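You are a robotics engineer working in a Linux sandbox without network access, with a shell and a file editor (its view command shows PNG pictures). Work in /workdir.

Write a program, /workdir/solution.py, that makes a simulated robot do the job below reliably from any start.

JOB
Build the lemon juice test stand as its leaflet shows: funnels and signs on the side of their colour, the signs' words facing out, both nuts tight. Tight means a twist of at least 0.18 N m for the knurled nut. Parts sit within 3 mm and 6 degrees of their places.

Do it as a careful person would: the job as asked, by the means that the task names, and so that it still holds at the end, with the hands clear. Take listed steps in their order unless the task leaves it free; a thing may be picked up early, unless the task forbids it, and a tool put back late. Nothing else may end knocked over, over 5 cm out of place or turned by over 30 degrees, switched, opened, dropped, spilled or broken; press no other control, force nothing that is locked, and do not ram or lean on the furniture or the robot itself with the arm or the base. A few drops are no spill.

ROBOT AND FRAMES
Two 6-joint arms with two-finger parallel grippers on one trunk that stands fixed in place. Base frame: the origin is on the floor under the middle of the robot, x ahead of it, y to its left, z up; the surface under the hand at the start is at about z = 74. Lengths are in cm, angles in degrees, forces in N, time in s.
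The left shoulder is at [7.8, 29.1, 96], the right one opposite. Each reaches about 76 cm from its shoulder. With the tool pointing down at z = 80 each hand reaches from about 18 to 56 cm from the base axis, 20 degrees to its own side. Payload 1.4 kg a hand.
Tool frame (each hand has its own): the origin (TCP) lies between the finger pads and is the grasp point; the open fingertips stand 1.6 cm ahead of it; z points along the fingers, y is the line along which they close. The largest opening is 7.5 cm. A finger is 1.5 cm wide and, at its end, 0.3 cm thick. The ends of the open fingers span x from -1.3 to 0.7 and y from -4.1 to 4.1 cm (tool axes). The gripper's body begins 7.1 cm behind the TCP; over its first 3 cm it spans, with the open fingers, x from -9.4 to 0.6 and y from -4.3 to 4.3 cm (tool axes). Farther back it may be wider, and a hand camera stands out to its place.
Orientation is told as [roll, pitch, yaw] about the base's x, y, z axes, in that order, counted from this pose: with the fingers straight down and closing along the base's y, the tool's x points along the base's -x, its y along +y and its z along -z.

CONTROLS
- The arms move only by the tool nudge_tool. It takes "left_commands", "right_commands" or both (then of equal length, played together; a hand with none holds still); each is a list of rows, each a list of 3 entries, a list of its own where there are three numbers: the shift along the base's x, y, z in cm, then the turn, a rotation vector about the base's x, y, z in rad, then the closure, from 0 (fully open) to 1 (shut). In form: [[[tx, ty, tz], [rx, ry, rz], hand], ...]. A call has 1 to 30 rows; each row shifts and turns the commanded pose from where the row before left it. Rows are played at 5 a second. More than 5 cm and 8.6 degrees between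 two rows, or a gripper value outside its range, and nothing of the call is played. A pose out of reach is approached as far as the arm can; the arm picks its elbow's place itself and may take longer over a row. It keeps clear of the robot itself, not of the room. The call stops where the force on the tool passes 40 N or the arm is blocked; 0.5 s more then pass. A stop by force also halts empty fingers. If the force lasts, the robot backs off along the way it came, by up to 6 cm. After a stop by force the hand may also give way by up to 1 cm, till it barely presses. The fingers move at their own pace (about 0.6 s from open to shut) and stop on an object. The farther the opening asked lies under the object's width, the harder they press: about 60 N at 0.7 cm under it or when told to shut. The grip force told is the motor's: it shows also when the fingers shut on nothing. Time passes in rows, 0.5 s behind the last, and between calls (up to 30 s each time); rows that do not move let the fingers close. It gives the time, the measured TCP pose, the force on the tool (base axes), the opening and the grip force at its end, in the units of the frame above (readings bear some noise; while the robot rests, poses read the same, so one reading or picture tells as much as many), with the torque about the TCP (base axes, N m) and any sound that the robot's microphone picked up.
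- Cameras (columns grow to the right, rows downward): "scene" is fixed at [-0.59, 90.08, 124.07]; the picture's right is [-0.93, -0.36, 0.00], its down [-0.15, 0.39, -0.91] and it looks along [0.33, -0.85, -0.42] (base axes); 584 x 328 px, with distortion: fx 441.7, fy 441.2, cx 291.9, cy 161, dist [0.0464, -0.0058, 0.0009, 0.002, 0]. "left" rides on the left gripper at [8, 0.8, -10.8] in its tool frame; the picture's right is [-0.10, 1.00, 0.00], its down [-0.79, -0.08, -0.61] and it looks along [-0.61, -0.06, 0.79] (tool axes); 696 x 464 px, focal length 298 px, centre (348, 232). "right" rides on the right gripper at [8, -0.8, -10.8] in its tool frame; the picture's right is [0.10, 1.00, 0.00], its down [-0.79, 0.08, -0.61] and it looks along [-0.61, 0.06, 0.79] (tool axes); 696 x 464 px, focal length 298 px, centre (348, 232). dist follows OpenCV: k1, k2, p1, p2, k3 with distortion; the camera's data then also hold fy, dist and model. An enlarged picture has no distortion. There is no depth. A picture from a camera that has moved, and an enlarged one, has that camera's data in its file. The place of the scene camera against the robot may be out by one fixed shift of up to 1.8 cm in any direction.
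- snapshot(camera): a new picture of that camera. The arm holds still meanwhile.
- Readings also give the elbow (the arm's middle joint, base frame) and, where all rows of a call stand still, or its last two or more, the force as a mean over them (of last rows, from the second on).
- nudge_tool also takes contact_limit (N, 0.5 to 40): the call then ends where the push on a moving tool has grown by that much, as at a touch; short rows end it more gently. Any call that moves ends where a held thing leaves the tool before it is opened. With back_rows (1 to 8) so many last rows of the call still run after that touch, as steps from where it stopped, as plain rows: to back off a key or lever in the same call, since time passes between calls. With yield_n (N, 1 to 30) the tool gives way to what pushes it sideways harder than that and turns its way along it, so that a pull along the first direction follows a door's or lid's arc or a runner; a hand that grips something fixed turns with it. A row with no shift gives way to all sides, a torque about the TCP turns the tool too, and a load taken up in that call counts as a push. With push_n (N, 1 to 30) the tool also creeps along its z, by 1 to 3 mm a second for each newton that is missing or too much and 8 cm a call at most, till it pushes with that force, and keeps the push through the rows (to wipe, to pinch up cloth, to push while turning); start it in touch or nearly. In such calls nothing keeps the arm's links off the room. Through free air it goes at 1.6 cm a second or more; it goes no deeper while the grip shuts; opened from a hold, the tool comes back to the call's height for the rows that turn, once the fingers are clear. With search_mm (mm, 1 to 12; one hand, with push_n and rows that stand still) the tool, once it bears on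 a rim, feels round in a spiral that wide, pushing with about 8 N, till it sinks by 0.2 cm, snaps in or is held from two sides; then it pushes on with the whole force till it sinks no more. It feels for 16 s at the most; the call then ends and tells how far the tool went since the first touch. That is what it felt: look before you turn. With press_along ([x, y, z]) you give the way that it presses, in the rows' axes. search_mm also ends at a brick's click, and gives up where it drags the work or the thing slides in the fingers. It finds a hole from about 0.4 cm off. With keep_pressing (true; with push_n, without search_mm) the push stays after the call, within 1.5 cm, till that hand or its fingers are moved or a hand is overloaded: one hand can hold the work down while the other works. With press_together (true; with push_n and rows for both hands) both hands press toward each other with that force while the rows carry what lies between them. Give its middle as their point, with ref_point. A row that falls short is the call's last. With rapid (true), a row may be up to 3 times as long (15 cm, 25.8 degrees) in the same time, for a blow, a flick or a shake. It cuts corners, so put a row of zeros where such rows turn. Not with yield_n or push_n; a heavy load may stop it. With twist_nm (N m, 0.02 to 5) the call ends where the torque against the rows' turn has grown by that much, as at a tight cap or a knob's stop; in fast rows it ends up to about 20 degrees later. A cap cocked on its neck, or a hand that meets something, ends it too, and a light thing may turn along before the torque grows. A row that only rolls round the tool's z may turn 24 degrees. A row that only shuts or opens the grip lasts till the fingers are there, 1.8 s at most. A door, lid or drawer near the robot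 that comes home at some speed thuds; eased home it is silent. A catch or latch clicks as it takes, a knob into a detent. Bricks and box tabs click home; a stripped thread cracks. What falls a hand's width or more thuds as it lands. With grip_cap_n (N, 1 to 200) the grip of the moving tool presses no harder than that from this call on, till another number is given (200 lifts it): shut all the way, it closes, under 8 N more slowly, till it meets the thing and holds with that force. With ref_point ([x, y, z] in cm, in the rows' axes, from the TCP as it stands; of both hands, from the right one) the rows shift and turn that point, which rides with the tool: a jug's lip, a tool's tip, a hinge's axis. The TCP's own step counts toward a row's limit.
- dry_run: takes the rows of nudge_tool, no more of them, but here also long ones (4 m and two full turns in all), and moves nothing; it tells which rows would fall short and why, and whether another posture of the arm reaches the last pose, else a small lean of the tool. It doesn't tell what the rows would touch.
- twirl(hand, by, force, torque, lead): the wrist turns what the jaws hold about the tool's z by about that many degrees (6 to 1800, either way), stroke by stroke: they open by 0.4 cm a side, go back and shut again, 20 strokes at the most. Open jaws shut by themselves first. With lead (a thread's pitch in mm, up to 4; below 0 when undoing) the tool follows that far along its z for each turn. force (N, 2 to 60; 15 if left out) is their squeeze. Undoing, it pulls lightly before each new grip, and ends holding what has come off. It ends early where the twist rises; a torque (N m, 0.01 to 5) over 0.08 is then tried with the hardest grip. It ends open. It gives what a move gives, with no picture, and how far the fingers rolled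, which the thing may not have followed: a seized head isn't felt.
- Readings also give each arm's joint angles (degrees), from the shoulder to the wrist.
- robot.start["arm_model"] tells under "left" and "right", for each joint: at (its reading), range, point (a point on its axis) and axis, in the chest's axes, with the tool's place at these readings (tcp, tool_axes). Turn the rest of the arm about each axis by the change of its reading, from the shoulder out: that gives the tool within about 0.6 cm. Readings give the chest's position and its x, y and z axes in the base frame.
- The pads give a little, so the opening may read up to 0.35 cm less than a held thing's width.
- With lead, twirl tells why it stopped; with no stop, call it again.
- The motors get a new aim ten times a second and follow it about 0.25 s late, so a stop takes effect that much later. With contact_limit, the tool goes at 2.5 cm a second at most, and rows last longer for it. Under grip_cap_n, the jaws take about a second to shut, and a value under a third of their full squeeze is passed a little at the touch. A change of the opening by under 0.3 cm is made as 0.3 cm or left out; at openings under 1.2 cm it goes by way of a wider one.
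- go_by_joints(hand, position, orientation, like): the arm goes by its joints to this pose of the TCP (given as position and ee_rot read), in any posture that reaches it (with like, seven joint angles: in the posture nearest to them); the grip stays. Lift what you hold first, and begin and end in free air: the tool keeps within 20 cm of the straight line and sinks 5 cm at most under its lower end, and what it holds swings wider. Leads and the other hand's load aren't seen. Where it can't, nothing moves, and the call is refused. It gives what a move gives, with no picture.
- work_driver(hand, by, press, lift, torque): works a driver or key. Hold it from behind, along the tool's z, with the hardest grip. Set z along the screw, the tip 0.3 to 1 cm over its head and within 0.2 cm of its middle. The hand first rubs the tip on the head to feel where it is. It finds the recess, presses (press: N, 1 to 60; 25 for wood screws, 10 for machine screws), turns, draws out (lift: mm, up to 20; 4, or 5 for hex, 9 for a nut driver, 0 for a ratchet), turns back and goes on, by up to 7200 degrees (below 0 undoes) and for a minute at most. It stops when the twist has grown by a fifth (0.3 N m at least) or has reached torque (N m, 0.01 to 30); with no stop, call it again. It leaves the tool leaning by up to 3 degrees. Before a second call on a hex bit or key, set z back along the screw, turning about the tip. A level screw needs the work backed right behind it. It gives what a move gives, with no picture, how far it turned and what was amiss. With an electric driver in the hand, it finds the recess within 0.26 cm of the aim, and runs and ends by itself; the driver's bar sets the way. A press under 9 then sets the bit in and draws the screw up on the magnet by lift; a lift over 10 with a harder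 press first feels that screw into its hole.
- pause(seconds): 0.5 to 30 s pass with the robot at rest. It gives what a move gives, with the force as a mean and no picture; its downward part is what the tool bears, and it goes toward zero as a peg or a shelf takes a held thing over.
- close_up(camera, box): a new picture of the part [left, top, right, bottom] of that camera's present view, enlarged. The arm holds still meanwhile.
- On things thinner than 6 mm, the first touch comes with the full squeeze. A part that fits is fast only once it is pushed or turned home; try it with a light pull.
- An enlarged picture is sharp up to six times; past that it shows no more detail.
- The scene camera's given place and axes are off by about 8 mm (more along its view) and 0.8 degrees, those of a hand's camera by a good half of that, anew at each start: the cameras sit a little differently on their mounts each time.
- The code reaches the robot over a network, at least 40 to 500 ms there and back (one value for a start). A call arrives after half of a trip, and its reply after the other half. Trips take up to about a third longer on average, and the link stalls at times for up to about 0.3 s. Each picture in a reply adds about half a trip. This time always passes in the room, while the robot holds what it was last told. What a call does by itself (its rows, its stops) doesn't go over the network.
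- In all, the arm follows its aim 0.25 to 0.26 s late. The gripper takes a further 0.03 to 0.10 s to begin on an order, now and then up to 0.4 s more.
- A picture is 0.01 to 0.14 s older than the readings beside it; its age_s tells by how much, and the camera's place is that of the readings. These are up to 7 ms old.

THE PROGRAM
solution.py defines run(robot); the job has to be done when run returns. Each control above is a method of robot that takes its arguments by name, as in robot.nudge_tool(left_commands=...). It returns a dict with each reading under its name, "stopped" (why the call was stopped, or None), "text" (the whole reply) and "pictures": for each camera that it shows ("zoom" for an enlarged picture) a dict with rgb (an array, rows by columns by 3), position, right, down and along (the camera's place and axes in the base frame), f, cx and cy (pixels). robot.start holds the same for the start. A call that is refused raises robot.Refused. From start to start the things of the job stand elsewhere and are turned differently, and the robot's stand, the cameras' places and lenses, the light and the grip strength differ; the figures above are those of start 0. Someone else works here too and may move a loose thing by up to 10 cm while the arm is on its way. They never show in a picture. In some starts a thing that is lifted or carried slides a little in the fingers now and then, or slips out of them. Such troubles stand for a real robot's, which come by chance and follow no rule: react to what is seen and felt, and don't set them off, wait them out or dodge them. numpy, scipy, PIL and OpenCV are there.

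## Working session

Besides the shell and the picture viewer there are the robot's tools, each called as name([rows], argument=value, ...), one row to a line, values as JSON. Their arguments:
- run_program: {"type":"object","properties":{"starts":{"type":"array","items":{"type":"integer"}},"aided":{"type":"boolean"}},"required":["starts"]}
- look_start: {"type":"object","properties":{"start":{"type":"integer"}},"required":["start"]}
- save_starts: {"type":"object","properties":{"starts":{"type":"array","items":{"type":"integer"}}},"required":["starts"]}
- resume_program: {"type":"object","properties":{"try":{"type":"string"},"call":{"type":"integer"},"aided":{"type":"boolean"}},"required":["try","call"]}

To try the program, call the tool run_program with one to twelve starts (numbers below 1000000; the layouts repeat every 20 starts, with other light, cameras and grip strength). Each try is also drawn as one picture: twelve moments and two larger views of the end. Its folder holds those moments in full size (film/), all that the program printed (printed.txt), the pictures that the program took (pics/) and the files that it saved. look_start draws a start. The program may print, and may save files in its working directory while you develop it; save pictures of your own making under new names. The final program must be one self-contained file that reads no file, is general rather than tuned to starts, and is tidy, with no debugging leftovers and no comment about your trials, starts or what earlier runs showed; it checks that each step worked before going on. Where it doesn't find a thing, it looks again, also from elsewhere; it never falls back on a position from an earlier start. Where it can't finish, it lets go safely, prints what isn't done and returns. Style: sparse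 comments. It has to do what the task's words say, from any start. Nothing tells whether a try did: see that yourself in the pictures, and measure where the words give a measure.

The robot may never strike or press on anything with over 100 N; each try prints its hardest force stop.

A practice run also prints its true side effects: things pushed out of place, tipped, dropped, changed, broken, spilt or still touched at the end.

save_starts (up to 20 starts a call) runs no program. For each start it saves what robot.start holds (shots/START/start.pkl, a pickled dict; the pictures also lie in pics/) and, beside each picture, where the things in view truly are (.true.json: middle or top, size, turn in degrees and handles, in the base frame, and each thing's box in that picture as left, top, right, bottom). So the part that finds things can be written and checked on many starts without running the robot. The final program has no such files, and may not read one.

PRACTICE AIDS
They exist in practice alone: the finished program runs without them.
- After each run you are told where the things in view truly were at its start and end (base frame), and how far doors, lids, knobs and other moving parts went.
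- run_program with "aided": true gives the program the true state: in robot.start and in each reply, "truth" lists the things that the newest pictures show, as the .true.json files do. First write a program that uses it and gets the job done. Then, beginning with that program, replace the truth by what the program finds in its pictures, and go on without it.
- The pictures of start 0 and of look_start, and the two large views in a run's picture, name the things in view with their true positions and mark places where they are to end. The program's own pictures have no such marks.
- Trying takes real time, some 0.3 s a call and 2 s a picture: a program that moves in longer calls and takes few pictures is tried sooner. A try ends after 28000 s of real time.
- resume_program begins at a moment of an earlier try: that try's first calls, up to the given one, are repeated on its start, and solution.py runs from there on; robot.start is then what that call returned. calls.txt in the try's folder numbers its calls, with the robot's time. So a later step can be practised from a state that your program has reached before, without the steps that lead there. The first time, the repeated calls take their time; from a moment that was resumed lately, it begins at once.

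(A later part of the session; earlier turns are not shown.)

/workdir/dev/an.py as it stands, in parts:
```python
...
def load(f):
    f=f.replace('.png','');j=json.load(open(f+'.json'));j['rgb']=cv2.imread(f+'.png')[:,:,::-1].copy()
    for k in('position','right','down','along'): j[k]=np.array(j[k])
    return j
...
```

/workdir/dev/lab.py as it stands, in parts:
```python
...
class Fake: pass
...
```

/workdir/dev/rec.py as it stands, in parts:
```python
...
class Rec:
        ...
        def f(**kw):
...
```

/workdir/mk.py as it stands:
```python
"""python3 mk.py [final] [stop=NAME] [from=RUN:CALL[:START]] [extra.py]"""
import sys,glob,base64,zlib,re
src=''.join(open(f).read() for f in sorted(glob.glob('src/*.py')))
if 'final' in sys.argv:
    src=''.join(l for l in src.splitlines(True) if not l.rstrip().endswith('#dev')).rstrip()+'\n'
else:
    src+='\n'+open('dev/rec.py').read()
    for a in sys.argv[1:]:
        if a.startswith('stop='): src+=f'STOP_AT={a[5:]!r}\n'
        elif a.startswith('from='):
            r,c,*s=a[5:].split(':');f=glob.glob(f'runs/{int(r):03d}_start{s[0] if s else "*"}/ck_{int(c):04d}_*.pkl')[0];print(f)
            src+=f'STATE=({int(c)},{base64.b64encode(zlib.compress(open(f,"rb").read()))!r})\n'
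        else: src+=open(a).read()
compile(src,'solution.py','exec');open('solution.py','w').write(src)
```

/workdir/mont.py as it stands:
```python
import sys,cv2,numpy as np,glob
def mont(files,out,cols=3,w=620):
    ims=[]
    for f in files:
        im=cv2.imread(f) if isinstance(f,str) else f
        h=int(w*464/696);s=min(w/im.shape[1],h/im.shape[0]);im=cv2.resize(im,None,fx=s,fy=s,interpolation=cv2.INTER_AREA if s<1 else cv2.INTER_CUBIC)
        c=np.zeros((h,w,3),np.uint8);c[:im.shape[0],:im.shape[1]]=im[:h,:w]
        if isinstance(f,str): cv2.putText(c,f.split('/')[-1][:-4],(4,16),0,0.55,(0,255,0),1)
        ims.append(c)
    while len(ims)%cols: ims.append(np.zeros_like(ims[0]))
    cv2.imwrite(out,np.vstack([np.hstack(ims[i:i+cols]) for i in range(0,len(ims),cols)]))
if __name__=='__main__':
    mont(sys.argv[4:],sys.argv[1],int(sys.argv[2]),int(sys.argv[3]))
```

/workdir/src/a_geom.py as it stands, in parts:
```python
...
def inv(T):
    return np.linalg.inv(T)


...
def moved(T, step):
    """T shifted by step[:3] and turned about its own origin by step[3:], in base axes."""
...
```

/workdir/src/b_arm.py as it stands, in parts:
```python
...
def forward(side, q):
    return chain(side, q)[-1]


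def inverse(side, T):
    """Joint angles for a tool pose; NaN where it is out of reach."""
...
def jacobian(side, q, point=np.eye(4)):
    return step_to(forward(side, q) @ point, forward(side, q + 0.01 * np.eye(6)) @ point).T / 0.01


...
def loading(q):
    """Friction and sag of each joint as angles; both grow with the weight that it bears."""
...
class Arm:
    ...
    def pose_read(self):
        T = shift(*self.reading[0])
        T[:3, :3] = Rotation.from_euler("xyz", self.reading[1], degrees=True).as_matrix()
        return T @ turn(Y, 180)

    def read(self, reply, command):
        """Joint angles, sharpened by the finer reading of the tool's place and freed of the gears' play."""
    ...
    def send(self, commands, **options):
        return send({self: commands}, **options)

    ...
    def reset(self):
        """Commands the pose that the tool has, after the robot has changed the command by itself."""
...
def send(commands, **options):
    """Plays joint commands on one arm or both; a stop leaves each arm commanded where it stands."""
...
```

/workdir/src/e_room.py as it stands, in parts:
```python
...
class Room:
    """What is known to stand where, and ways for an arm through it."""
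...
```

View /workdir/v/a.png

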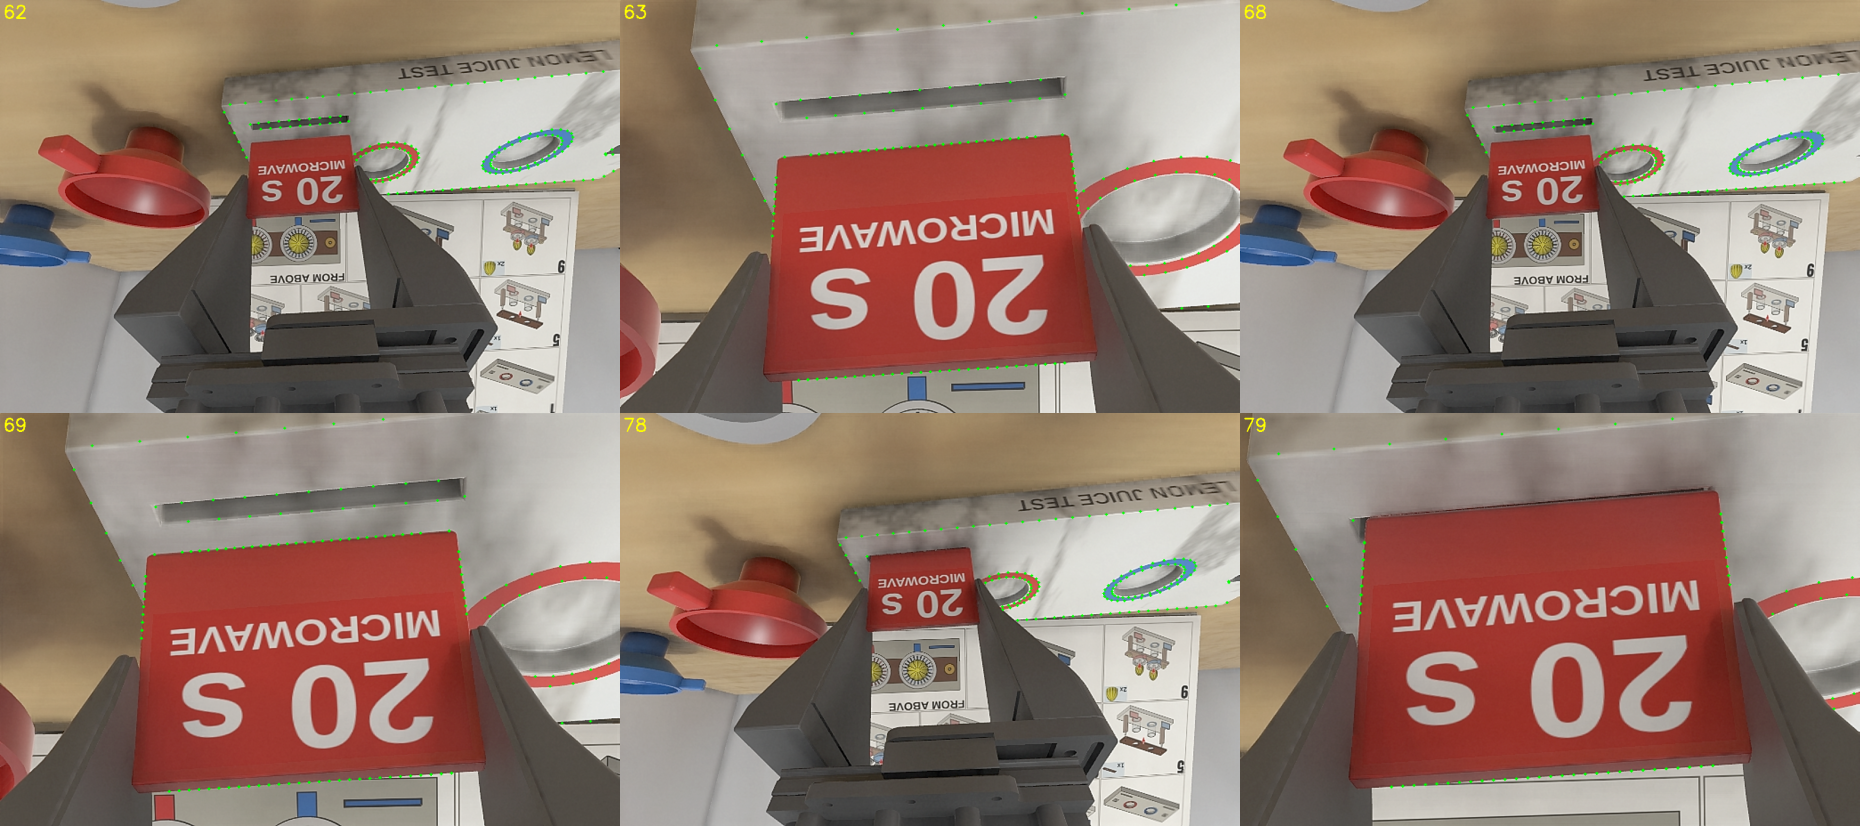

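```bash
cd /workdir && cat > /tmp/s1.py <<'E'
exec(open('/workdir/dev/lab.py').read())
def moves(d):
    L=pickle.load(open(d+'/log.pkl','rb'));r=Fake();r.start=L[0][2];room=Room(r);out=[];epoch={a:0 for a in room.arms}
    for i,(name,kw,r) in list(enumerate(L))[1:]:
        if 'refused' in r or 'left_position' not in r: continue
        for a in room.arms:
            if name=='go_by_joints' and kw['hand']==a.name:
                a.reading=(kw['position'],kw['orientation']);a.read(r,inverse(a.side,a.pose_read()));epoch[a]+=1;continue
            rows=kw.get(a.name+'_commands')
            if rows:
                T=forward(a.side,a.command);C=[a.command]
                for t,w,_ in rows: T=moved(T,np.r_[t,np.degrees(w)]);C.append(inverse(a.side,T))
                q0=a.q.copy();a.read(r,C[-1])
                if not r['stopped']: out.append((i,a.name,epoch[a],np.array(C),q0,a.q.copy()))
    return out
if __name__=='__main__':
  for d in sys.argv[1:]:
    M=moves('runs/'+d)
    for n,side in(('left',1),('right',-1)):
        for ep in sorted({m[2] for m in M}):
            A,b=[],[]
            for i,nm,e,C,q0,q in M:
                if nm!=n or e!=ep or len(C)<9: continue
                way=np.sign(C[-1]-C[-5]);ok=(np.abs(C[-1]-C[-5])>.6)&(np.sign(q-q0)==way)&(np.abs(q-q0)>2);f,g=loading(q)
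                Ji=np.linalg.inv(jacobian(side,q))
                for j in range(6):
                    if ok[j]: A.append(np.r_[-Ji[j],np.eye(6)[j]*way[j]*f[j]]);b.append(C[-1,j]-q[j]-g[j])
            if len(b)<60: continue
            A,b=np.array(A),np.array(b);w=np.ones(len(b))
            for _ in range(8):
                x=np.linalg.solve(A.T@(A*w[:,None])+.1*np.eye(12),A.T@(w*b));w=1/(1+((b-A@x)/.3)**2)
            print(d,n,ep,len(b),'offset',x[:6],'gain',x[6:],'res',np.median(np.abs(b-A@x)).round(2))
E
python3 /tmp/s1.py 040_start44 040_start41 040_start55 040_start47 040_start48
```

```text
040_start44 left 0 292 offset [-0.   -0.15 -0.11  0.17  0.1  -0.1 ] gain [0.95 1.07 1.16 1.1  0.97 0.93] res 0.26
040_start44 left 1 98 offset [ 0.05 -0.13  0.17 -0.15 -0.26 -0.15] gain [0.99 0.87 0.9  1.06 0.89 1.11] res 0.11
040_start44 right 0 303 offset [0.01 0.04 0.01 0.   0.32 0.14] gain [0.82 1.13 1.13 1.07 0.74 1.2 ] res 0.19
040_start44 right 2 158 offset [-0.05 -0.05  0.06  0.03 -0.02 -0.15] gain [0.89 1.03 1.18 1.   0.74 1.12] res 0.17
040_start41 left 0 212 offset [ 0.02 -0.05 -0.1  -0.11 -0.09 -0.06] gain [0.84 1.04 1.05 0.9  0.94 1.07] res 0.16
040_start41 left 1 95 offset [ 0.02  0.03  0.28 -0.06  0.22  0.3 ] gain [0.   0.8  0.46 0.43 0.73 1.46] res 0.14
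040_start41 right 0 165 offset [-0.1   0.02  0.07  0.16 -0.03 -0.09] gain [1.02 1.08 1.05 1.2  0.87 1.26] res 0.13
040_start41 right 2 144 offset [-0.08 -0.05 -0.2  -0.03  0.07 -0.25] gain [0.83 1.04 1.04 1.22 0.85 1.18] res 0.16
040_start55 left 0 189 offset [-0.    0.02  0.1   0.12 -0.06  0.11] gain [1.03 1.07 1.1  0.83 0.89 1.08] res 0.14
040_start55 left 1 213 offset [ 0.06 -0.14 -0.05 -0.32 -0.25 -0.17] gain [1.16 1.07 1.21 1.32 0.63 1.31] res 0.14
040_start55 left 2 137 offset [ 0.04  0.   -0.07  0.13 -0.06 -0.01] gain [1.03 1.08 1.14 0.9  0.98 1.16] res 0.2
040_start55 right 0 357 offset [ 0.19 -0.06  0.07 -0.39 -0.6  -0.23] gain [1.11 0.95 1.14 1.22 0.54 1.41] res 0.19
040_start55 right 2 223 offset [-0.04  0.02 -0.17 -0.03 -0.04 -0.02] gain [0.97 1.02 1.03 0.97 0.84 1.05] res 0.15
040_start47 left 0 194 offset [-0.06 -0.04 -0.04  0.06 -0.07  0.06] gain [0.97 1.03 1.08 1.1  0.97 0.96] res 0.19
040_start47 left 1 136 offset [-0.02 -0.04  0.02 -0.08  0.01 -0.19] gain [0.7  1.04 0.86 1.19 0.81 1.21] res 0.13
040_start47 left 2 69 offset [-0.16  0.07  0.01  0.11  0.27 -0.04] gain [0.83 1.03 0.99 1.06 0.95 1.02] res 0.17
040_start47 right 0 386 offset [ 0.03 -0.05  0.14 -0.26 -0.33 -0.32] gain [1.2  0.98 1.04 0.94 0.78 1.4 ] res 0.16
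040_start47 right 2 114 offset [-0.04  0.08  0.   -0.08  0.05  0.09] gain [0.96 0.96 1.05 1.04 0.96 1.02] res 0.17
040_start48 left 0 204 offset [ 0.    0.01  0.02  0.05 -0.03  0.01] gain [0.9  1.01 1.08 1.07 1.09 1.03] res 0.13
040_start48 left 1 94 offset [ 0.02 -0.11  0.18 -0.09 -0.08 -0.17] gain [0.86 1.02 0.88 1.   1.1  1.13] res 0.19
040_start48 left 2 80 offset [-0.05 -0.1   0.08 -0.27  0.06 -0.03] gain [0.95 1.02 1.07 0.93 0.96 1.23] res 0.18
040_start48 left 4 75 offset [-0.11  0.03 -0.01  0.06  0.1  -0.01] gain [0.79 1.07 1.05 1.04 1.07 1.12] res 0.15
040_start48 right 0 145 offset [-0.05 -0.06 -0.06 -0.06 -0.01  0.09] gain [1.04 0.99 1.09 0.85 0.96 1.12] res 0.13
040_start48 right 3 149 offset [ 0.   -0.19  0.48 -0.02 -0.51 -0.06] gain [1.14 0.97 1.57 0.96 0.81 1.3 ] res 0.11
040_start48 right 4 166 offset [ 0.01 -0.03  0.01 -0.08  0.06  0.1 ] gain [0.91 1.01 1.07 0.92 0.93 1.11] res 0.17
```

```bash
cd /workdir && cat > /tmp/s2.py <<'E'
exec(open('/tmp/s1.py').read().split("if __name__")[0])
M=moves('runs/040_start44')
for i,nm,e,C,q0,q in M:
    if nm=='left' and 44<i<100: print(i,len(C)-1,'cmd-q-sag',(C[-1]-q-loading(q)[1]),'dq',q-q0,'elbow',q[2].round(1))
L=pickle.load(open('runs/040_start48/log.pkl','rb'))
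for i,l in enumerate(L):
    if l[0]=='go_by_joints': print(i,l[1],l[2][l[1]['hand']+'_position'],l[2][l[1]['hand']+'_ee_rot'],l[2]['text'][:0],l[2]['time_s']-L[i-1][2]['time_s'])
print(L[216][2]['text'])
E
python3 /tmp/s2.py
```

```text
48 15 cmd-q-sag [-0.55  1.87  1.27 -1.72  0.98 -0.74] dq [ -2.48  18.65  24.01 -57.12   0.97  -6.29] elbow 112.2
50 10 cmd-q-sag [-0.52  1.72 -0.71 -1.62 -0.93 -0.38] dq [-0.42  8.21 -2.9  -5.31 -0.77 -0.76] elbow 109.3
51 1 cmd-q-sag [-0.44  0.02  0.3  -0.17  0.01  0.07] dq [-0.03 -0.   -0.08  0.02  0.06  0.  ] elbow 109.2
52 3 cmd-q-sag [-0.42  0.    0.33 -0.66  0.23  0.05] dq [-0.02  0.01 -0.03  0.7  -0.42  0.02] elbow 109.1
53 3 cmd-q-sag [-0.43  0.03  0.34  0.23  0.13  0.07] dq [ 0.01 -0.02 -0.01 -0.54  0.1  -0.02] elbow 109.1
54 3 cmd-q-sag [-0.42  0.03  0.31 -0.35  0.17  0.05] dq [-0.01  0.    0.03  0.34 -0.04  0.01] elbow 109.2
55 1 cmd-q-sag [-0.4   0.01  0.37 -0.39  0.23  0.06] dq [-0.02  0.02 -0.06  0.03 -0.06 -0.01] elbow 109.1
57 8 cmd-q-sag [-0.39 -1.84 -0.82  1.27  0.05  0.06] dq [-0.07 -3.6  -2.24  6.01  0.02  0.01] elbow 106.9
59 30 cmd-q-sag [-0.16  2.14 -0.72  1.17 -1.58 -1.2 ] dq [-53.33  18.38 -54.52  44.   -21.42 -48.82] elbow 52.3
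60 10 cmd-q-sag [-0.27  1.13  1.49 -2.81 -1.22 -0.83] dq [ -8.03  21.17 -15.92  -3.79  -3.73  -7.96] elbow 36.4
61 7 cmd-q-sag [ 0.62 -2.37  1.48 -1.57  0.05  0.07] dq [ 0.54 -1.2   2.09 -1.37 -0.04  0.07] elbow 38.5
64 8 cmd-q-sag [ 0.37 -2.64  1.85 -1.58  0.08  0.46] dq [-0.02 -0.89  3.69 -3.68 -0.01  0.8 ] elbow 42.2
65 1 cmd-q-sag [ 0.43  0.17  0.57  0.19 -0.    0.06] dq [ 0.04 -0.27 -0.23 -0.39  0.08  0.02] elbow 42.0
66 3 cmd-q-sag [ 0.42  0.14  1.03 -1.62 -0.26  0.08] dq [ 0.    0.02 -0.46  1.83  0.54 -0.02] elbow 41.5
67 3 cmd-q-sag [ 0.43  0.13  1.14 -0.06 -0.24  0.12] dq [-0.01  0.02 -0.11 -0.49 -0.02 -0.04] elbow 41.4
70 1 cmd-q-sag [ 0.48 -0.05  0.78 -0.56  0.07  0.04] dq [-0.01 -0.06 -0.44  0.36  0.    0.04] elbow 41.0
71 3 cmd-q-sag [ 0.41 -0.09  0.89 -0.36  0.14  0.04] dq [ 0.06  0.05 -0.11  0.02 -0.14 -0.  ] elbow 40.9
72 3 cmd-q-sag [ 0.41 -0.02  1.21 -0.34  0.12  0.68] dq [ 0.01 -0.07 -0.31 -0.02  0.02 -1.05] elbow 40.5
73 3 cmd-q-sag [ 0.41  0.03  1.23 -0.7   0.12  0.46] dq [-0.01 -0.05 -0.03  0.62  0.    0.21] elbow 40.5
74 3 cmd-q-sag [ 0.4  -0.02  1.53 -0.39  0.11  0.45] dq [ 0.02  0.06 -0.3  -0.02  0.01  0.01] elbow 40.2
75 3 cmd-q-sag [ 0.43  0.01  1.76 -0.37  0.12  0.53] dq [-0.03 -0.03 -0.23  0.09 -0.01 -0.08] elbow 40.0
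76 5 cmd-q-sag [ 0.39  2.47  2.27 -1.02 -0.    0.52] dq [ 0.03  2.08 -0.51  0.65  0.12  0.01] elbow 39.5
77 8 cmd-q-sag [0.45 3.1  2.26 0.59 0.53 0.07] dq [ 0.01  0.17 -0.31  0.09  0.06  0.02] elbow 39.2
80 7 cmd-q-sag [ 0.41 -3.09  1.73 -0.28  0.28  0.02] dq [ 0.06  0.44 -4.08  3.35 -0.2   0.06] elbow 35.1
81 10 cmd-q-sag [-0.7  -3.46  3.76 -2.98 -1.07  0.65] dq [-0.35 -1.74  5.6  -4.97 -0.43  0.63] elbow 40.7
82 1 cmd-q-sag [-0.52  0.25  0.64  0.18  0.01  0.06] dq [ 0.06 -0.35 -0.3  -0.39  0.07  0.02] elbow 40.4
83 3 cmd-q-sag [-0.48  0.15  1.1  -1.15 -0.05  0.06] dq [-0.04  0.1  -0.45  1.34  0.26  0.  ] elbow 39.9
84 3 cmd-q-sag [-0.44  0.16  1.08  0.42 -0.05  0.06] dq [-0.04 -0.01  0.02 -0.76  0.   -0.01] elbow 40.0
85 3 cmd-q-sag [-0.45  0.25  1.38 -1.05  0.33  0.06] dq [ 0.   -0.09 -0.31  1.09 -0.37  0.  ] elbow 39.7
88 1 cmd-q-sag [-0.48  0.12  2.55 -0.43  0.01  0.09] dq [ 0.02 -0.22 -2.2   0.23  0.07 -0.02] elbow 37.5
89 3 cmd-q-sag [-0.45  0.08  2.63 -1.94  0.07  0.07] dq [-0.03  0.04 -0.09  2.19 -0.08  0.02] elbow 37.4
90 3 cmd-q-sag [-0.44 -0.12  2.76 -0.24  0.22  0.06] dq [-0.01  0.2  -0.13 -0.42 -0.26  0.01] elbow 37.2
91 3 cmd-q-sag [-0.44 -0.05  2.19 -0.41  0.22  0.09] dq [ 0.   -0.08  0.57 -0.07 -0.   -0.03] elbow 37.8
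92 3 cmd-q-sag [-0.44 -0.21  2.32  0.59  0.24  0.07] dq [-0.    0.16 -0.13 -1.24 -0.02  0.03] elbow 37.7
93 3 cmd-q-sag [-0.4  -0.13  2.1  -1.06  0.24  0.07] dq [-0.04 -0.07  0.22  1.09  0.   -0.01] elbow 37.9
94 3 cmd-q-sag [-0.44 -0.11  2.08  0.42  0.02  0.06] dq [ 0.04 -0.02  0.02 -1.04  0.    0.01] elbow 37.9
95 3 cmd-q-sag [-0.43 -0.02  1.89 -0.71  0.02  0.08] dq [-0.01 -0.09  0.18  0.62  0.   -0.02] elbow 38.1
96 5 cmd-q-sag [-0.42  2.74  1.89 -0.59 -0.1   0.07] dq [-0.    2.24 -0.   -0.11  0.12  0.01] elbow 38.1
97 8 cmd-q-sag [-0.41  2.87  2.71  0.23  0.62  0.13] dq [-0.06  0.39 -0.77  0.42  0.01 -0.05] elbow 37.3
216 {'hand': 'left', 'position': [72.26, 30.64, 92.77], 'orientation': [6.0, -57.8, 7.3]} [72.27, 30.68, 92.76] [6.0, -57.8, 7.3]  0.8999999999999773
217 {'hand': 'right', 'position': [27.91, -37.51, 105.27], 'orientation': [-0.3, -7.1, -3.0]} [27.92, -37.49, 105.27] [-0.3, -7.1, -3.0]  0.8999999999999773
502 {'hand': 'left', 'position': [33.46, -15.21, 81.4], 'orientation': [-2.6, -23.6, 1.2]} [33.43, -15.24, 81.4] [-2.6, -23.6, 1.2]  0.8999999999999773
503 {'hand': 'right', 'position': [27.92, -37.51, 105.27], 'orientation': [-0.4, -7.0, -3.1]} [27.92, -37.51, 105.27] [-0.4, -7.0, -3.1]  0.8999999999999773
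657 {'hand': 'left', 'position': [49.15, 20.08, 90.71], 'orientation': [-2.2, -10.3, 30.2]} [49.16, 20.13, 90.71] [-2.2, -10.3, 30.3]  0.900000000000091
658 {'hand': 'right', 'position': [27.91, -37.51, 105.27], 'orientation': [-0.4, -7.0, -3.1]} [27.91, -37.51, 105.27] [-0.4, -7.0, -3.1]  0.900000000000091
821 {'hand': 'right', 'position': [52.54, -4.35, 89.92], 'orientation': [1.2, -42.2, 36.2]} [52.55, -4.38, 89.9] [1.2, -42.2, 36.2]  1.0
822 {'hand': 'left', 'position': [27.42, 37.67, 105.46], 'orientation': [2.9, -6.9, -5.3]} [27.43, 37.67, 105.46] [2.9, -6.9, -5.3]  1.0
time_s: 465.5
left_position: [72.27, 30.68, 92.76]
left_ee_rot: [6.0, -57.8, 7.3]
left_contact_force: [0.1, 0.4, 0.1]
left_torque: [0.0, 0.0, 0.01]
left_grip_width: 0.0
left_finger_force: 20.0
left_joint angles: [2.6, 55.0, 0.0, 52.8, 15.4, 104.4, 5.5]
left_elbow: [29.6, 28.91, 111.08]
right_position: [27.91, -37.51, 105.28]
right_ee_rot: [-0.3, -7.1, -3.0]
right_contact_force: [0.1, -0.2, 0.7]
right_torque: [0.0, 0.02, 0.01]
right_grip_width: 2.21
right_finger_force: 0.2
right_joint angles: [-17.3, -3.6, 0.0, 90.5, 86.1, 88.6, -14.2]
right_elbow: [6.31, -30.11, 122.32]
chest position: [0.01, -0.0, 96.0]
chest axes: [[1.0, 0.0, 0.0], [0.0, 1.0, 0.0], [0.0, 0.0, 1.0]]
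```

```bash
cd /workdir && cat > /tmp/s3.py <<'E'
exec(open('/tmp/s1.py').read().split("if __name__")[0])
for d in sorted(glob.glob('runs/040_*')+glob.glob('runs/039_*')):
    if not os.path.exists(d+'/log.pkl'): continue
    M=moves(d)
    for n,side in(('left',1),('right',-1)):
        rows=[]
        for i,nm,e,C,q0,q in M:
            if nm!=n or len(C)<7: continue
            way=np.sign(C[-1,2]-C[-4,2])
            if abs(C[-1,2]-C[-4,2])>.4 and np.sign(q[2]-q0[2])==way and abs(q[2]-q0[2])>1.5: rows.append((q[2],C[-1,2]-q[2]-loading(q)[1][2]-way*1.1,e,i))
        R=np.array(rows);s=''
        for lo,hi in((20,42),(42,50),(50,60),(60,80),(80,100),(100,140)):
            m=(R[:,0]>=lo)&(R[:,0]<hi);s+=f' | {np.median(R[m,1]):5.2f} ({m.sum():3d})' if m.any() else ' |            '
        print(d[5:],n[0],s,[(int(r[3]),int(r[2]),round(r[0]),round(r[1],1)) for r in R if r[0]<46][:5])
E
python3 /tmp/s3.py
```

```text
039_start20 l  |  1.01 (  6) | -0.34 (  2) |  0.38 ( 13) |  0.42 ( 16) |  0.03 ( 12) |  0.26 ( 14) [(8, 0, 44, np.float64(-0.7)), (910, 0, 33, np.float64(1.3)), (914, 0, 35, np.float64(0.0)), (973, 0, 35, np.float64(0.9)), (977, 0, 36, np.float64(0.5))]
039_start20 r  | -1.60 (  1) |             |             |  0.15 (  1) |  0.29 ( 17) |  0.27 ( 34) [(35, 0, 42, np.float64(-1.6))]
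039_start22 l  |  1.44 (  5) | -0.24 (  8) |  0.41 ( 12) | -0.33 ( 18) |  0.04 ( 15) |  0.06 ( 28) [(153, 0, 41, np.float64(-0.1)), (296, 0, 46, np.float64(1.6)), (678, 2, 42, np.float64(0.9)), (697, 2, 41, np.float64(1.4)), (770, 2, 32, np.float64(1.5))]
039_start22 r  |  0.45 (  3) | -0.37 (  4) |  0.04 (  7) | -0.07 (  6) |  0.03 ( 15) | -0.02 (  9) [(33, 0, 29, np.float64(0.6)), (356, 0, 41, np.float64(0.4)), (621, 2, 44, np.float64(-0.6)), (629, 2, 42, np.float64(-1.2))]
039_start31 l  |  1.69 ( 29) |  0.47 ( 12) |  0.04 ( 20) |  0.03 ( 10) | -0.09 ( 21) |  0.04 ( 29) [(10, 0, 32, np.float64(-0.8)), (12, 0, 45, np.float64(1.1)), (14, 0, 39, np.float64(-0.8)), (18, 0, 39, np.float64(0.9)), (203, 0, 32, np.float64(-2.4))]
039_start31 r  | -0.55 (  6) | -0.03 (  7) | -0.04 ( 12) |  0.10 ( 14) | -0.10 ( 14) | -0.08 (  7) [(29, 0, 27, np.float64(2.0)), (650, 5, 46, np.float64(-1.1)), (671, 5, 33, np.float64(-0.4)), (673, 5, 43, np.float64(-0.1)), (846, 7, 31, np.float64(0.3))]
039_start33 l  | -0.74 (  7) |  0.34 ( 27) | -0.38 ( 14) | -0.16 ( 31) | -0.08 ( 18) |  0.16 ( 25) [(14, 0, 30, np.float64(-0.8)), (230, 0, 40, np.float64(0.0)), (234, 0, 36, np.float64(-0.7)), (561, 0, 34, np.float64(-1.8)), (565, 0, 42, np.float64(-1.9))]
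039_start33 r  |  0.48 (  6) |  0.04 ( 12) | -0.56 ( 27) | -0.07 ( 11) |  0.04 ( 13) | -0.05 ( 14) [(29, 0, 25, np.float64(1.3)), (31, 0, 45, np.float64(-0.3)), (755, 1, 28, np.float64(0.8)), (777, 1, 44, np.float64(-0.0)), (989, 6, 26, np.float64(-0.7))]
040_start41 l  |             | -0.19 (  5) | -0.14 (  5) |  0.25 ( 16) | -0.21 ( 15) | -0.11 ( 18) [(14, 0, 44, np.float64(0.0)), (189, 0, 42, np.float64(-0.2))]
040_start41 r  | -0.95 (  1) | -0.73 (  4) | -0.54 ( 12) | -0.41 ( 21) | -0.23 (  9) | -0.34 ( 13) [(114, 0, 42, np.float64(-1.0)), (635, 2, 43, np.float64(-0.7))]
040_start43 l  |             |             |  0.20 (  5) |  0.14 ( 16) |  0.18 (  7) |  0.13 (  9) []
040_start43 r  | -1.26 (  1) | -0.17 (  7) | -0.26 ( 15) | -0.28 ( 14) | -0.21 ( 14) | -0.10 (  9) [(29, 0, 43, np.float64(0.7)), (512, 0, 44, np.float64(-0.6)), (535, 0, 43, np.float64(0.0)), (537, 0, 41, np.float64(-1.3))]
040_start44 l  |  2.59 ( 23) |  0.61 (  8) |  0.11 ( 15) |  0.07 ( 14) | -0.21 ( 19) |  0.13 ( 21) [(14, 0, 40, np.float64(0.5)), (60, 0, 36, np.float64(2.6)), (61, 0, 39, np.float64(0.4)), (64, 0, 42, np.float64(0.8)), (80, 0, 35, np.float64(2.8))]
040_start44 r  |  2.98 (  1) |  0.28 (  4) |  0.84 ( 27) | -0.03 ( 15) |  0.27 ( 19) | -0.06 ( 18) [(29, 0, 43, np.float64(0.3)), (495, 0, 38, np.float64(3.0))]
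040_start45 l  |             | -0.10 (  2) | -0.36 (  8) |  0.12 ( 11) |  0.12 ( 13) | -0.10 ( 12) [(14, 0, 43, np.float64(-0.7))]
040_start45 r  |  0.27 (  2) |  0.10 (  3) | -0.21 (  2) |  0.11 (  8) |  0.12 ( 11) |  0.20 (  9) [(27, 0, 41, np.float64(0.0)), (326, 1, 42, np.float64(0.5)), (328, 1, 44, np.float64(-0.2))]
040_start46 l  |  0.15 (  2) |             |  0.09 (  6) |  0.23 ( 10) |  0.03 (  9) |  0.01 ( 10) [(315, 1, 42, np.float64(0.0)), (316, 1, 39, np.float64(0.3))]
040_start46 r  |             |             |  0.04 (  1) | -0.14 (  1) | -0.24 (  4) |  0.01 (  7) []
040_start47 l  | -0.54 (  1) | -0.17 (  2) |  0.09 ( 28) | -0.28 ( 18) | -0.09 ( 23) | -0.40 (  9) [(12, 0, 40, np.float64(-0.5)), (993, 2, 43, np.float64(-0.3))]
040_start47 r  |  0.14 (  1) | -0.35 (  7) | -0.52 ( 37) |  0.17 ( 24) |  0.07 ( 13) |  0.22 ( 14) [(29, 0, 45, np.float64(-0.4)), (957, 2, 41, np.float64(0.1)), (960, 2, 45, np.float64(-0.1)), (1027, 2, 46, np.float64(0.4))]
040_start48 l  |  1.78 (  1) |  0.36 (  5) | -0.11 ( 22) | -0.18 ( 34) |  0.01 ( 22) |  0.03 ( 22) [(220, 1, 44, np.float64(0.0)), (224, 1, 42, np.float64(1.4)), (490, 1, 39, np.float64(1.8)), (506, 2, 45, np.float64(1.4))]
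040_start48 r  |  1.53 (  1) | -2.10 (  1) | -0.76 ( 17) | -0.09 ( 18) | -0.04 ( 15) |  0.15 ( 16) [(33, 0, 42, np.float64(-2.1)), (705, 3, 40, np.float64(1.5))]
040_start50 l  |  1.16 (  1) |  0.03 (  7) | -0.52 ( 43) |  0.03 ( 28) |  0.09 ( 18) |  0.13 ( 20) [(14, 0, 45, np.float64(-0.3)), (109, 0, 39, np.float64(1.2)), (117, 0, 46, np.float64(0.4)), (496, 1, 45, np.float64(0.6))]
040_start50 r  |  0.31 (  2) |  0.15 (  5) |  0.02 (  6) |  0.04 (  9) | -0.09 ( 30) |  0.11 (  7) [(33, 0, 39, np.float64(0.4)), (680, 2, 46, np.float64(0.0)), (690, 2, 41, np.float64(0.3))]
040_start52 l  | -0.89 (  5) | -1.14 (  9) | -0.79 ( 13) | -0.29 ( 26) | -0.15 ( 20) | -0.11 ( 17) [(209, 0, 45, np.float64(0.4)), (213, 0, 39, np.float64(1.1)), (222, 0, 41, np.float64(-0.9)), (227, 0, 45, np.float64(-0.2)), (231, 0, 40, np.float64(-1.0))]
040_start52 r  |  0.26 (  3) |  0.01 (  8) |  0.04 ( 15) | -0.09 (  9) |  0.05 ( 18) |  0.19 ( 15) [(371, 0, 39, np.float64(0.3)), (376, 0, 43, np.float64(-0.8)), (429, 0, 42, np.float64(-0.1)), (895, 2, 36, np.float64(0.9)), (898, 2, 44, np.float64(-0.7))]
040_start55 l  | -0.67 (  3) | -0.48 (  6) | -1.33 ( 30) |  0.04 ( 25) |  0.02 ( 12) |  0.07 ( 21) [(8, 0, 42, np.float64(1.1)), (586, 1, 42, np.float64(-0.7)), (991, 2, 42, np.float64(-1.2)), (1083, 2, 42, np.float64(-1.4)), (1086, 2, 46, np.float64(0.1))]
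040_start55 r  | -1.03 (  7) | -0.96 (  9) | -0.32 ( 41) | -0.02 ( 23) | -0.13 ( 17) | -0.11 ( 20) [(31, 0, 46, np.float64(-1.0)), (799, 2, 44, np.float64(-1.4)), (803, 2, 40, np.float64(-0.3)), (816, 2, 39, np.float64(-1.7)), (834, 2, 38, np.float64(-2.7))]
```

```bash
cd /workdir && cat > /tmp/x1.py <<'E'
def _run(robot):
    room=Room(robot);a=room.arms[0];Q=np.array([5,45,38,50,0,0.]);rng=np.random.default_rng(0)
    def go(q,n=20): a.send(np.linspace(a.command,q,n+1)[1:])
    def probe(tag):
        go(Q);out=[]
        for s in (1,-1,1,-1):
            go(Q+s*np.array([3,4,5,5,4,4]),8);out.append(a.command-a.q)
        m=np.mean(out,0);print(tag,m,(out[0]-out[1])/2,'cart',jacobian(1,Q)@m)
    a.send(np.linspace(a.command,[5,10,70,70,0,0],15)[1:])
    probe('start');probe('again');a.reset();probe('reset')
    for k in range(20): go(np.array([5,10,70,60,0,0])+rng.uniform(-1,1,6)*[10,10,15,15,30,40],30)
    probe('walk');a.reset();probe('reset')
    for k in range(3): go(np.array([16,-5,92,87,0,15.]));go(np.array([5,10,70,60,0,0.]))
    probe('park');a.reset();probe('reset')
    for k in range(3): go(np.array([5,45,17,50,0,0.]));go(Q)
    probe('stretch');a.reset();probe('reset')
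    for k in range(25): a.send([Q+[0,0,0,2,2,0],Q+[0,0,0,-1,1,3],Q+[0,0,0,0.3,0,0],Q])
    probe('pulses');go(np.array([5,10,70,60,0,0.]));a.reset();probe('reset elsewhere');go(np.array([5,10,70,60,0,0.]));a.reset();probe('reset elsewhere')
E
python3 mk.py /tmp/x1.py
```

```text
(no output)
```

run_program(starts=[43,45])

```text
start 43: the program ran to its end; ended at 419 s after 126 calls; force stops 0; side effects: none; picture: runs/041_start43/film.png
truly, at the start (base frame, cm): marble slab middle [58.3, -2.9, 75.1], turned -76.0 degrees; funnel bridge middle [38.9, -14.5, 74.6], turned -91.0 degrees; square post middle [62.1, 32.5, 81.4], turned -74.0 degrees; test glass middle [36.4, 6.2, 77.8], turned 34.0 degrees; blue sign middle [58.7, 23.2, 77.7], turned -74.0 degrees; blue funnel middle [63.3, -38.7, 76.7], turned -70.0 degrees; pip sieve middle [48.3, -27.5, 75.6], turned -89.0 degrees; reamer cone middle [38.7, -35.2, 76.7], turned -153.0 degrees; square post middle [64.1, 25.5, 81.4], turned -74.0 degrees; test glass middle [43.0, 16.4, 77.8], turned 123.0 degrees; red sign middle [56.3, 31.7, 77.7], turned -74.0 degrees; red funnel middle [60.0, -25.2, 76.7], turned -87.0 degrees; pip sieve middle [49.4, -47.3, 75.6], turned 26.0 degrees; reamer cone middle [35.6, -44.3, 76.7], turned 27.0 degrees; knurled nut middle [46.4, 27.3, 74.8], turned 107.0 degrees; knurled nut middle [36.8, 34.8, 74.8], turned -94.0 degrees
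truly, at the end (base frame, cm): marble slab middle [58.3, -2.9, 75.1], turned -76.0 degrees; funnel bridge middle [38.9, -14.5, 74.6], turned -91.0 degrees; square post middle [62.1, 32.5, 81.4], turned -74.0 degrees; test glass middle [36.4, 6.2, 77.8], turned 34.0 degrees; blue sign middle [58.7, 23.2, 77.7], turned -74.0 degrees; blue funnel middle [63.3, -38.7, 76.7], turned -70.0 degrees; pip sieve middle [48.3, -27.5, 75.6], turned -89.0 degrees; reamer cone middle [38.7, -35.2, 76.7], turned -153.0 degrees; square post middle [64.1, 25.5, 81.4], turned -74.0 degrees; test glass middle [43.0, 16.4, 77.8], turned 123.0 degrees; red sign middle [56.3, 31.7, 77.7], turned -74.0 degrees; red funnel middle [60.0, -25.2, 76.7], turned -87.0 degrees; pip sieve middle [49.4, -47.3, 75.6], turned 26.0 degrees; reamer cone middle [35.6, -44.3, 76.7], turned 27.0 degrees; knurled nut middle [46.4, 27.3, 74.8], turned 107.0 degrees; knurled nut middle [36.8, 34.8, 74.8], turned -94.0 degrees
start [ 0.03  0.01 -0.97  0.35 -0.15 -0.15] [0.56 1.65 1.26 1.41 1.39 1.21] cart [ 0.06  0.07  0.55  0.05 -0.61  0.24]
again [ 0.01 -0.33  0.19 -0.18 -0.17  0.  ] [0.54 2.12 0.53 1.95 1.43 1.07] cart [-0.03  0.06  0.25  0.14 -0.31  0.14]
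reset [-0.04 -0.55  0.6  -0.54 -0.12 -0.03] [0.54 1.94 1.13 1.74 1.5  1.06] cart [-0.   -0.01  0.28  0.1  -0.48  0.06]
walk [-0.    0.31 -1.22  0.6  -0.09  0.06] [0.64 1.89 0.94 1.63 1.59 1.15] cart [ 0.06  0.03  0.36  0.13 -0.31  0.03]
reset [-0.   -0.21  0.29 -0.18 -0.06  0.01] [ 0.5   2.14 -0.04  1.76  1.44  1.09] cart [-0.02  0.02  0.06  0.05 -0.1   0.04]
park [ 0.03 -0.43  0.14 -0.24 -0.09 -0.  ] [0.54 2.07 0.52 1.69 1.32 1.02] cart [-0.01  0.06  0.39  0.11 -0.52  0.1 ]
reset [-0.01 -0.52  0.46 -0.37 -0.01  0.08] [0.58 2.2  0.55 1.9  1.46 1.02] cart [-0.03 -0.    0.3   0.1  -0.41 -0.06]
stretch [ 0.04 -0.38  0.29 -0.39  0.05 -0.02] [0.54 2.19 0.21 2.04 1.3  0.97] cart [ 0.02  0.03  0.28 -0.01 -0.48  0.02]
reset [ 0.   -0.28 -0.35  0.   -0.07 -0.03] [0.57 1.81 0.87 1.56 1.56 1.04] cart [ 0.02  0.02  0.51  0.08 -0.63  0.07]
pulses [-0.01 -0.47  0.52 -0.24  0.01 -0.01] [ 0.5   2.27 -0.47  1.97  1.29  1.  ] cart [-0.08 -0.02  0.18  0.01 -0.19 -0.01]
reset elsewhere [ 0.09 -0.2  -0.12  0.21  0.04  0.02] [0.56 2.06 0.33 1.82 1.43 1.11] cart [-0.09  0.08  0.23 -0.   -0.11  0.05]
reset elsewhere [-0.   -0.46  0.52 -0.5   0.02 -0.  ] [0.49 1.97 1.01 1.59 1.5  1.21] cart [ 0.01 -0.01  0.24  0.02 -0.44 -0.01]

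start 45: the program ran to its end; ended at 411 s after 126 calls; force stops 0; side effects: none; picture: runs/041_start45/film.png
truly, at the start (base frame, cm): marble slab middle [58.4, -1.2, 75.1], turned -77.0 degrees; funnel bridge middle [42.0, 1.1, 74.6], turned -96.0 degrees; square post middle [68.4, 31.9, 81.4], turned -90.0 degrees; test glass middle [38.9, 27.7, 77.8], turned -57.0 degrees; blue sign middle [62.7, 23.9, 77.7], turned -90.0 degrees; blue funnel middle [69.5, -43.1, 76.7], turned 81.0 degrees; pip sieve middle [42.1, -44.9, 75.6], turned -159.0 degrees; reamer cone middle [38.9, -30.5, 76.7], turned 129.0 degrees; square post middle [68.5, 24.7, 81.4], turned -90.0 degrees; test glass middle [51.0, 35.8, 77.8], turned 174.0 degrees; red sign middle [62.6, 32.7, 77.7], turned -90.0 degrees; red funnel middle [61.9, -24.5, 76.7], turned -83.0 degrees; pip sieve middle [48.9, -25.7, 75.6], turned 3.0 degrees; reamer cone middle [54.1, -50.5, 76.7], turned -141.0 degrees; knurled nut middle [45.3, 22.8, 74.8], turned -81.0 degrees; knurled nut middle [33.7, 12.4, 74.8], turned -95.0 degrees
truly, at the end (base frame, cm): marble slab middle [58.4, -1.2, 75.1], turned -77.0 degrees; funnel bridge middle [42.0, 1.1, 74.6], turned -96.0 degrees; square post middle [68.4, 31.9, 81.4], turned -90.0 degrees; test glass middle [38.9, 27.7, 77.8], turned -57.0 degrees; blue sign middle [62.7, 23.9, 77.7], turned -90.0 degrees; blue funnel middle [69.5, -43.1, 76.7], turned 81.0 degrees; pip sieve middle [42.1, -44.9, 75.6], turned -159.0 degrees; reamer cone middle [38.9, -30.5, 76.7], turned 129.0 degrees; square post middle [68.5, 24.7, 81.4], turned -90.0 degrees; test glass middle [51.0, 35.8, 77.8], turned 174.0 degrees; red sign middle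 [62.6, 32.7, 77.7], turned -90.0 degrees; red funnel middle [61.9, -24.5, 76.7], turned -83.0 degrees; pip sieve middle [48.9, -25.7, 75.6], turned 3.0 degrees; reamer cone middle [54.1, -50.5, 76.7], turned -141.0 degrees; knurled nut middle [45.3, 22.8, 74.8], turned -81.0 degrees; knurled nut middle [33.7, 12.4, 74.8], turned -95.0 degrees
start [-0.01 -0.77  0.99 -0.48 -0.11  0.03] [ 0.54  2.47 -0.79  2.02  1.26  0.64] cart [-0.13  0.01  0.23  0.12 -0.26  0.05]
again [-0.13 -0.61  0.69 -0.4  -0.22 -0.15] [ 0.34  2.3  -0.03  1.72  1.18  0.78] cart [-0.07 -0.09  0.25  0.07 -0.32  0.13]
reset [-0.03 -0.16 -0.21  0.    0.01 -0.03] [0.57 2.06 0.89 1.37 1.33 0.91] cart [ 0.02 -0.03  0.3   0.01 -0.37 -0.02]
walk [ 0.12 -0.44  0.48 -0.25 -0.09  0.03] [ 0.46  2.39 -0.68  2.03  1.18  0.79] cart [-0.08  0.14  0.18  0.1  -0.2   0.17]
reset [ 0.01 -0.02 -0.21  0.03 -0.03 -0.03] [ 0.52  2.43 -0.05  1.65  1.26  0.79] cart [ 0.03  0.02  0.15  0.02 -0.2   0.05]
park [-0.02 -0.27  0.25 -0.19 -0.14 -0.08] [0.67 1.58 1.31 1.1  1.38 0.8 ] cart [-0.02  0.01  0.15  0.05 -0.21  0.13]
reset [-0.04  0.08 -0.44  0.15 -0.08 -0.1 ] [ 0.66  2.93 -1.43  2.41  1.36  0.81] cart [ 0.04 -0.02  0.18  0.   -0.21  0.09]
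stretch [ 0.01 -0.4   0.54 -0.42 -0.01 -0.11] [0.58 1.4  1.85 1.05 1.28 0.83] cart [-0.01  0.    0.14 -0.05 -0.27  0.09]
reset [ 0.01 -1.25  2.19 -1.07 -0.   -0.03] [ 0.5   2.95 -1.74  2.51  1.3   0.85] cart [-0.22 -0.01  0.06 -0.01 -0.14  0.03]
pulses [-0.   -0.31 -0.21  0.14 -0.08 -0.03] [0.55 1.39 1.95 0.78 1.33 0.7 ] cart [-0.05  0.01  0.41  0.07 -0.37  0.07]
reset elsewhere [ 0.04  0.18 -0.83  0.28  0.05  0.03] [0.54 1.02 2.32 0.77 1.25 0.95] cart [ 0.08  0.03  0.3   0.01 -0.37 -0.02]
reset elsewhere [-0.04 -0.81  1.2  -0.8  -0.14 -0.06] [ 0.63  2.84 -1.21  2.51  1.33  0.84] cart [-0.06 -0.01  0.2   0.09 -0.4   0.1 ]
```

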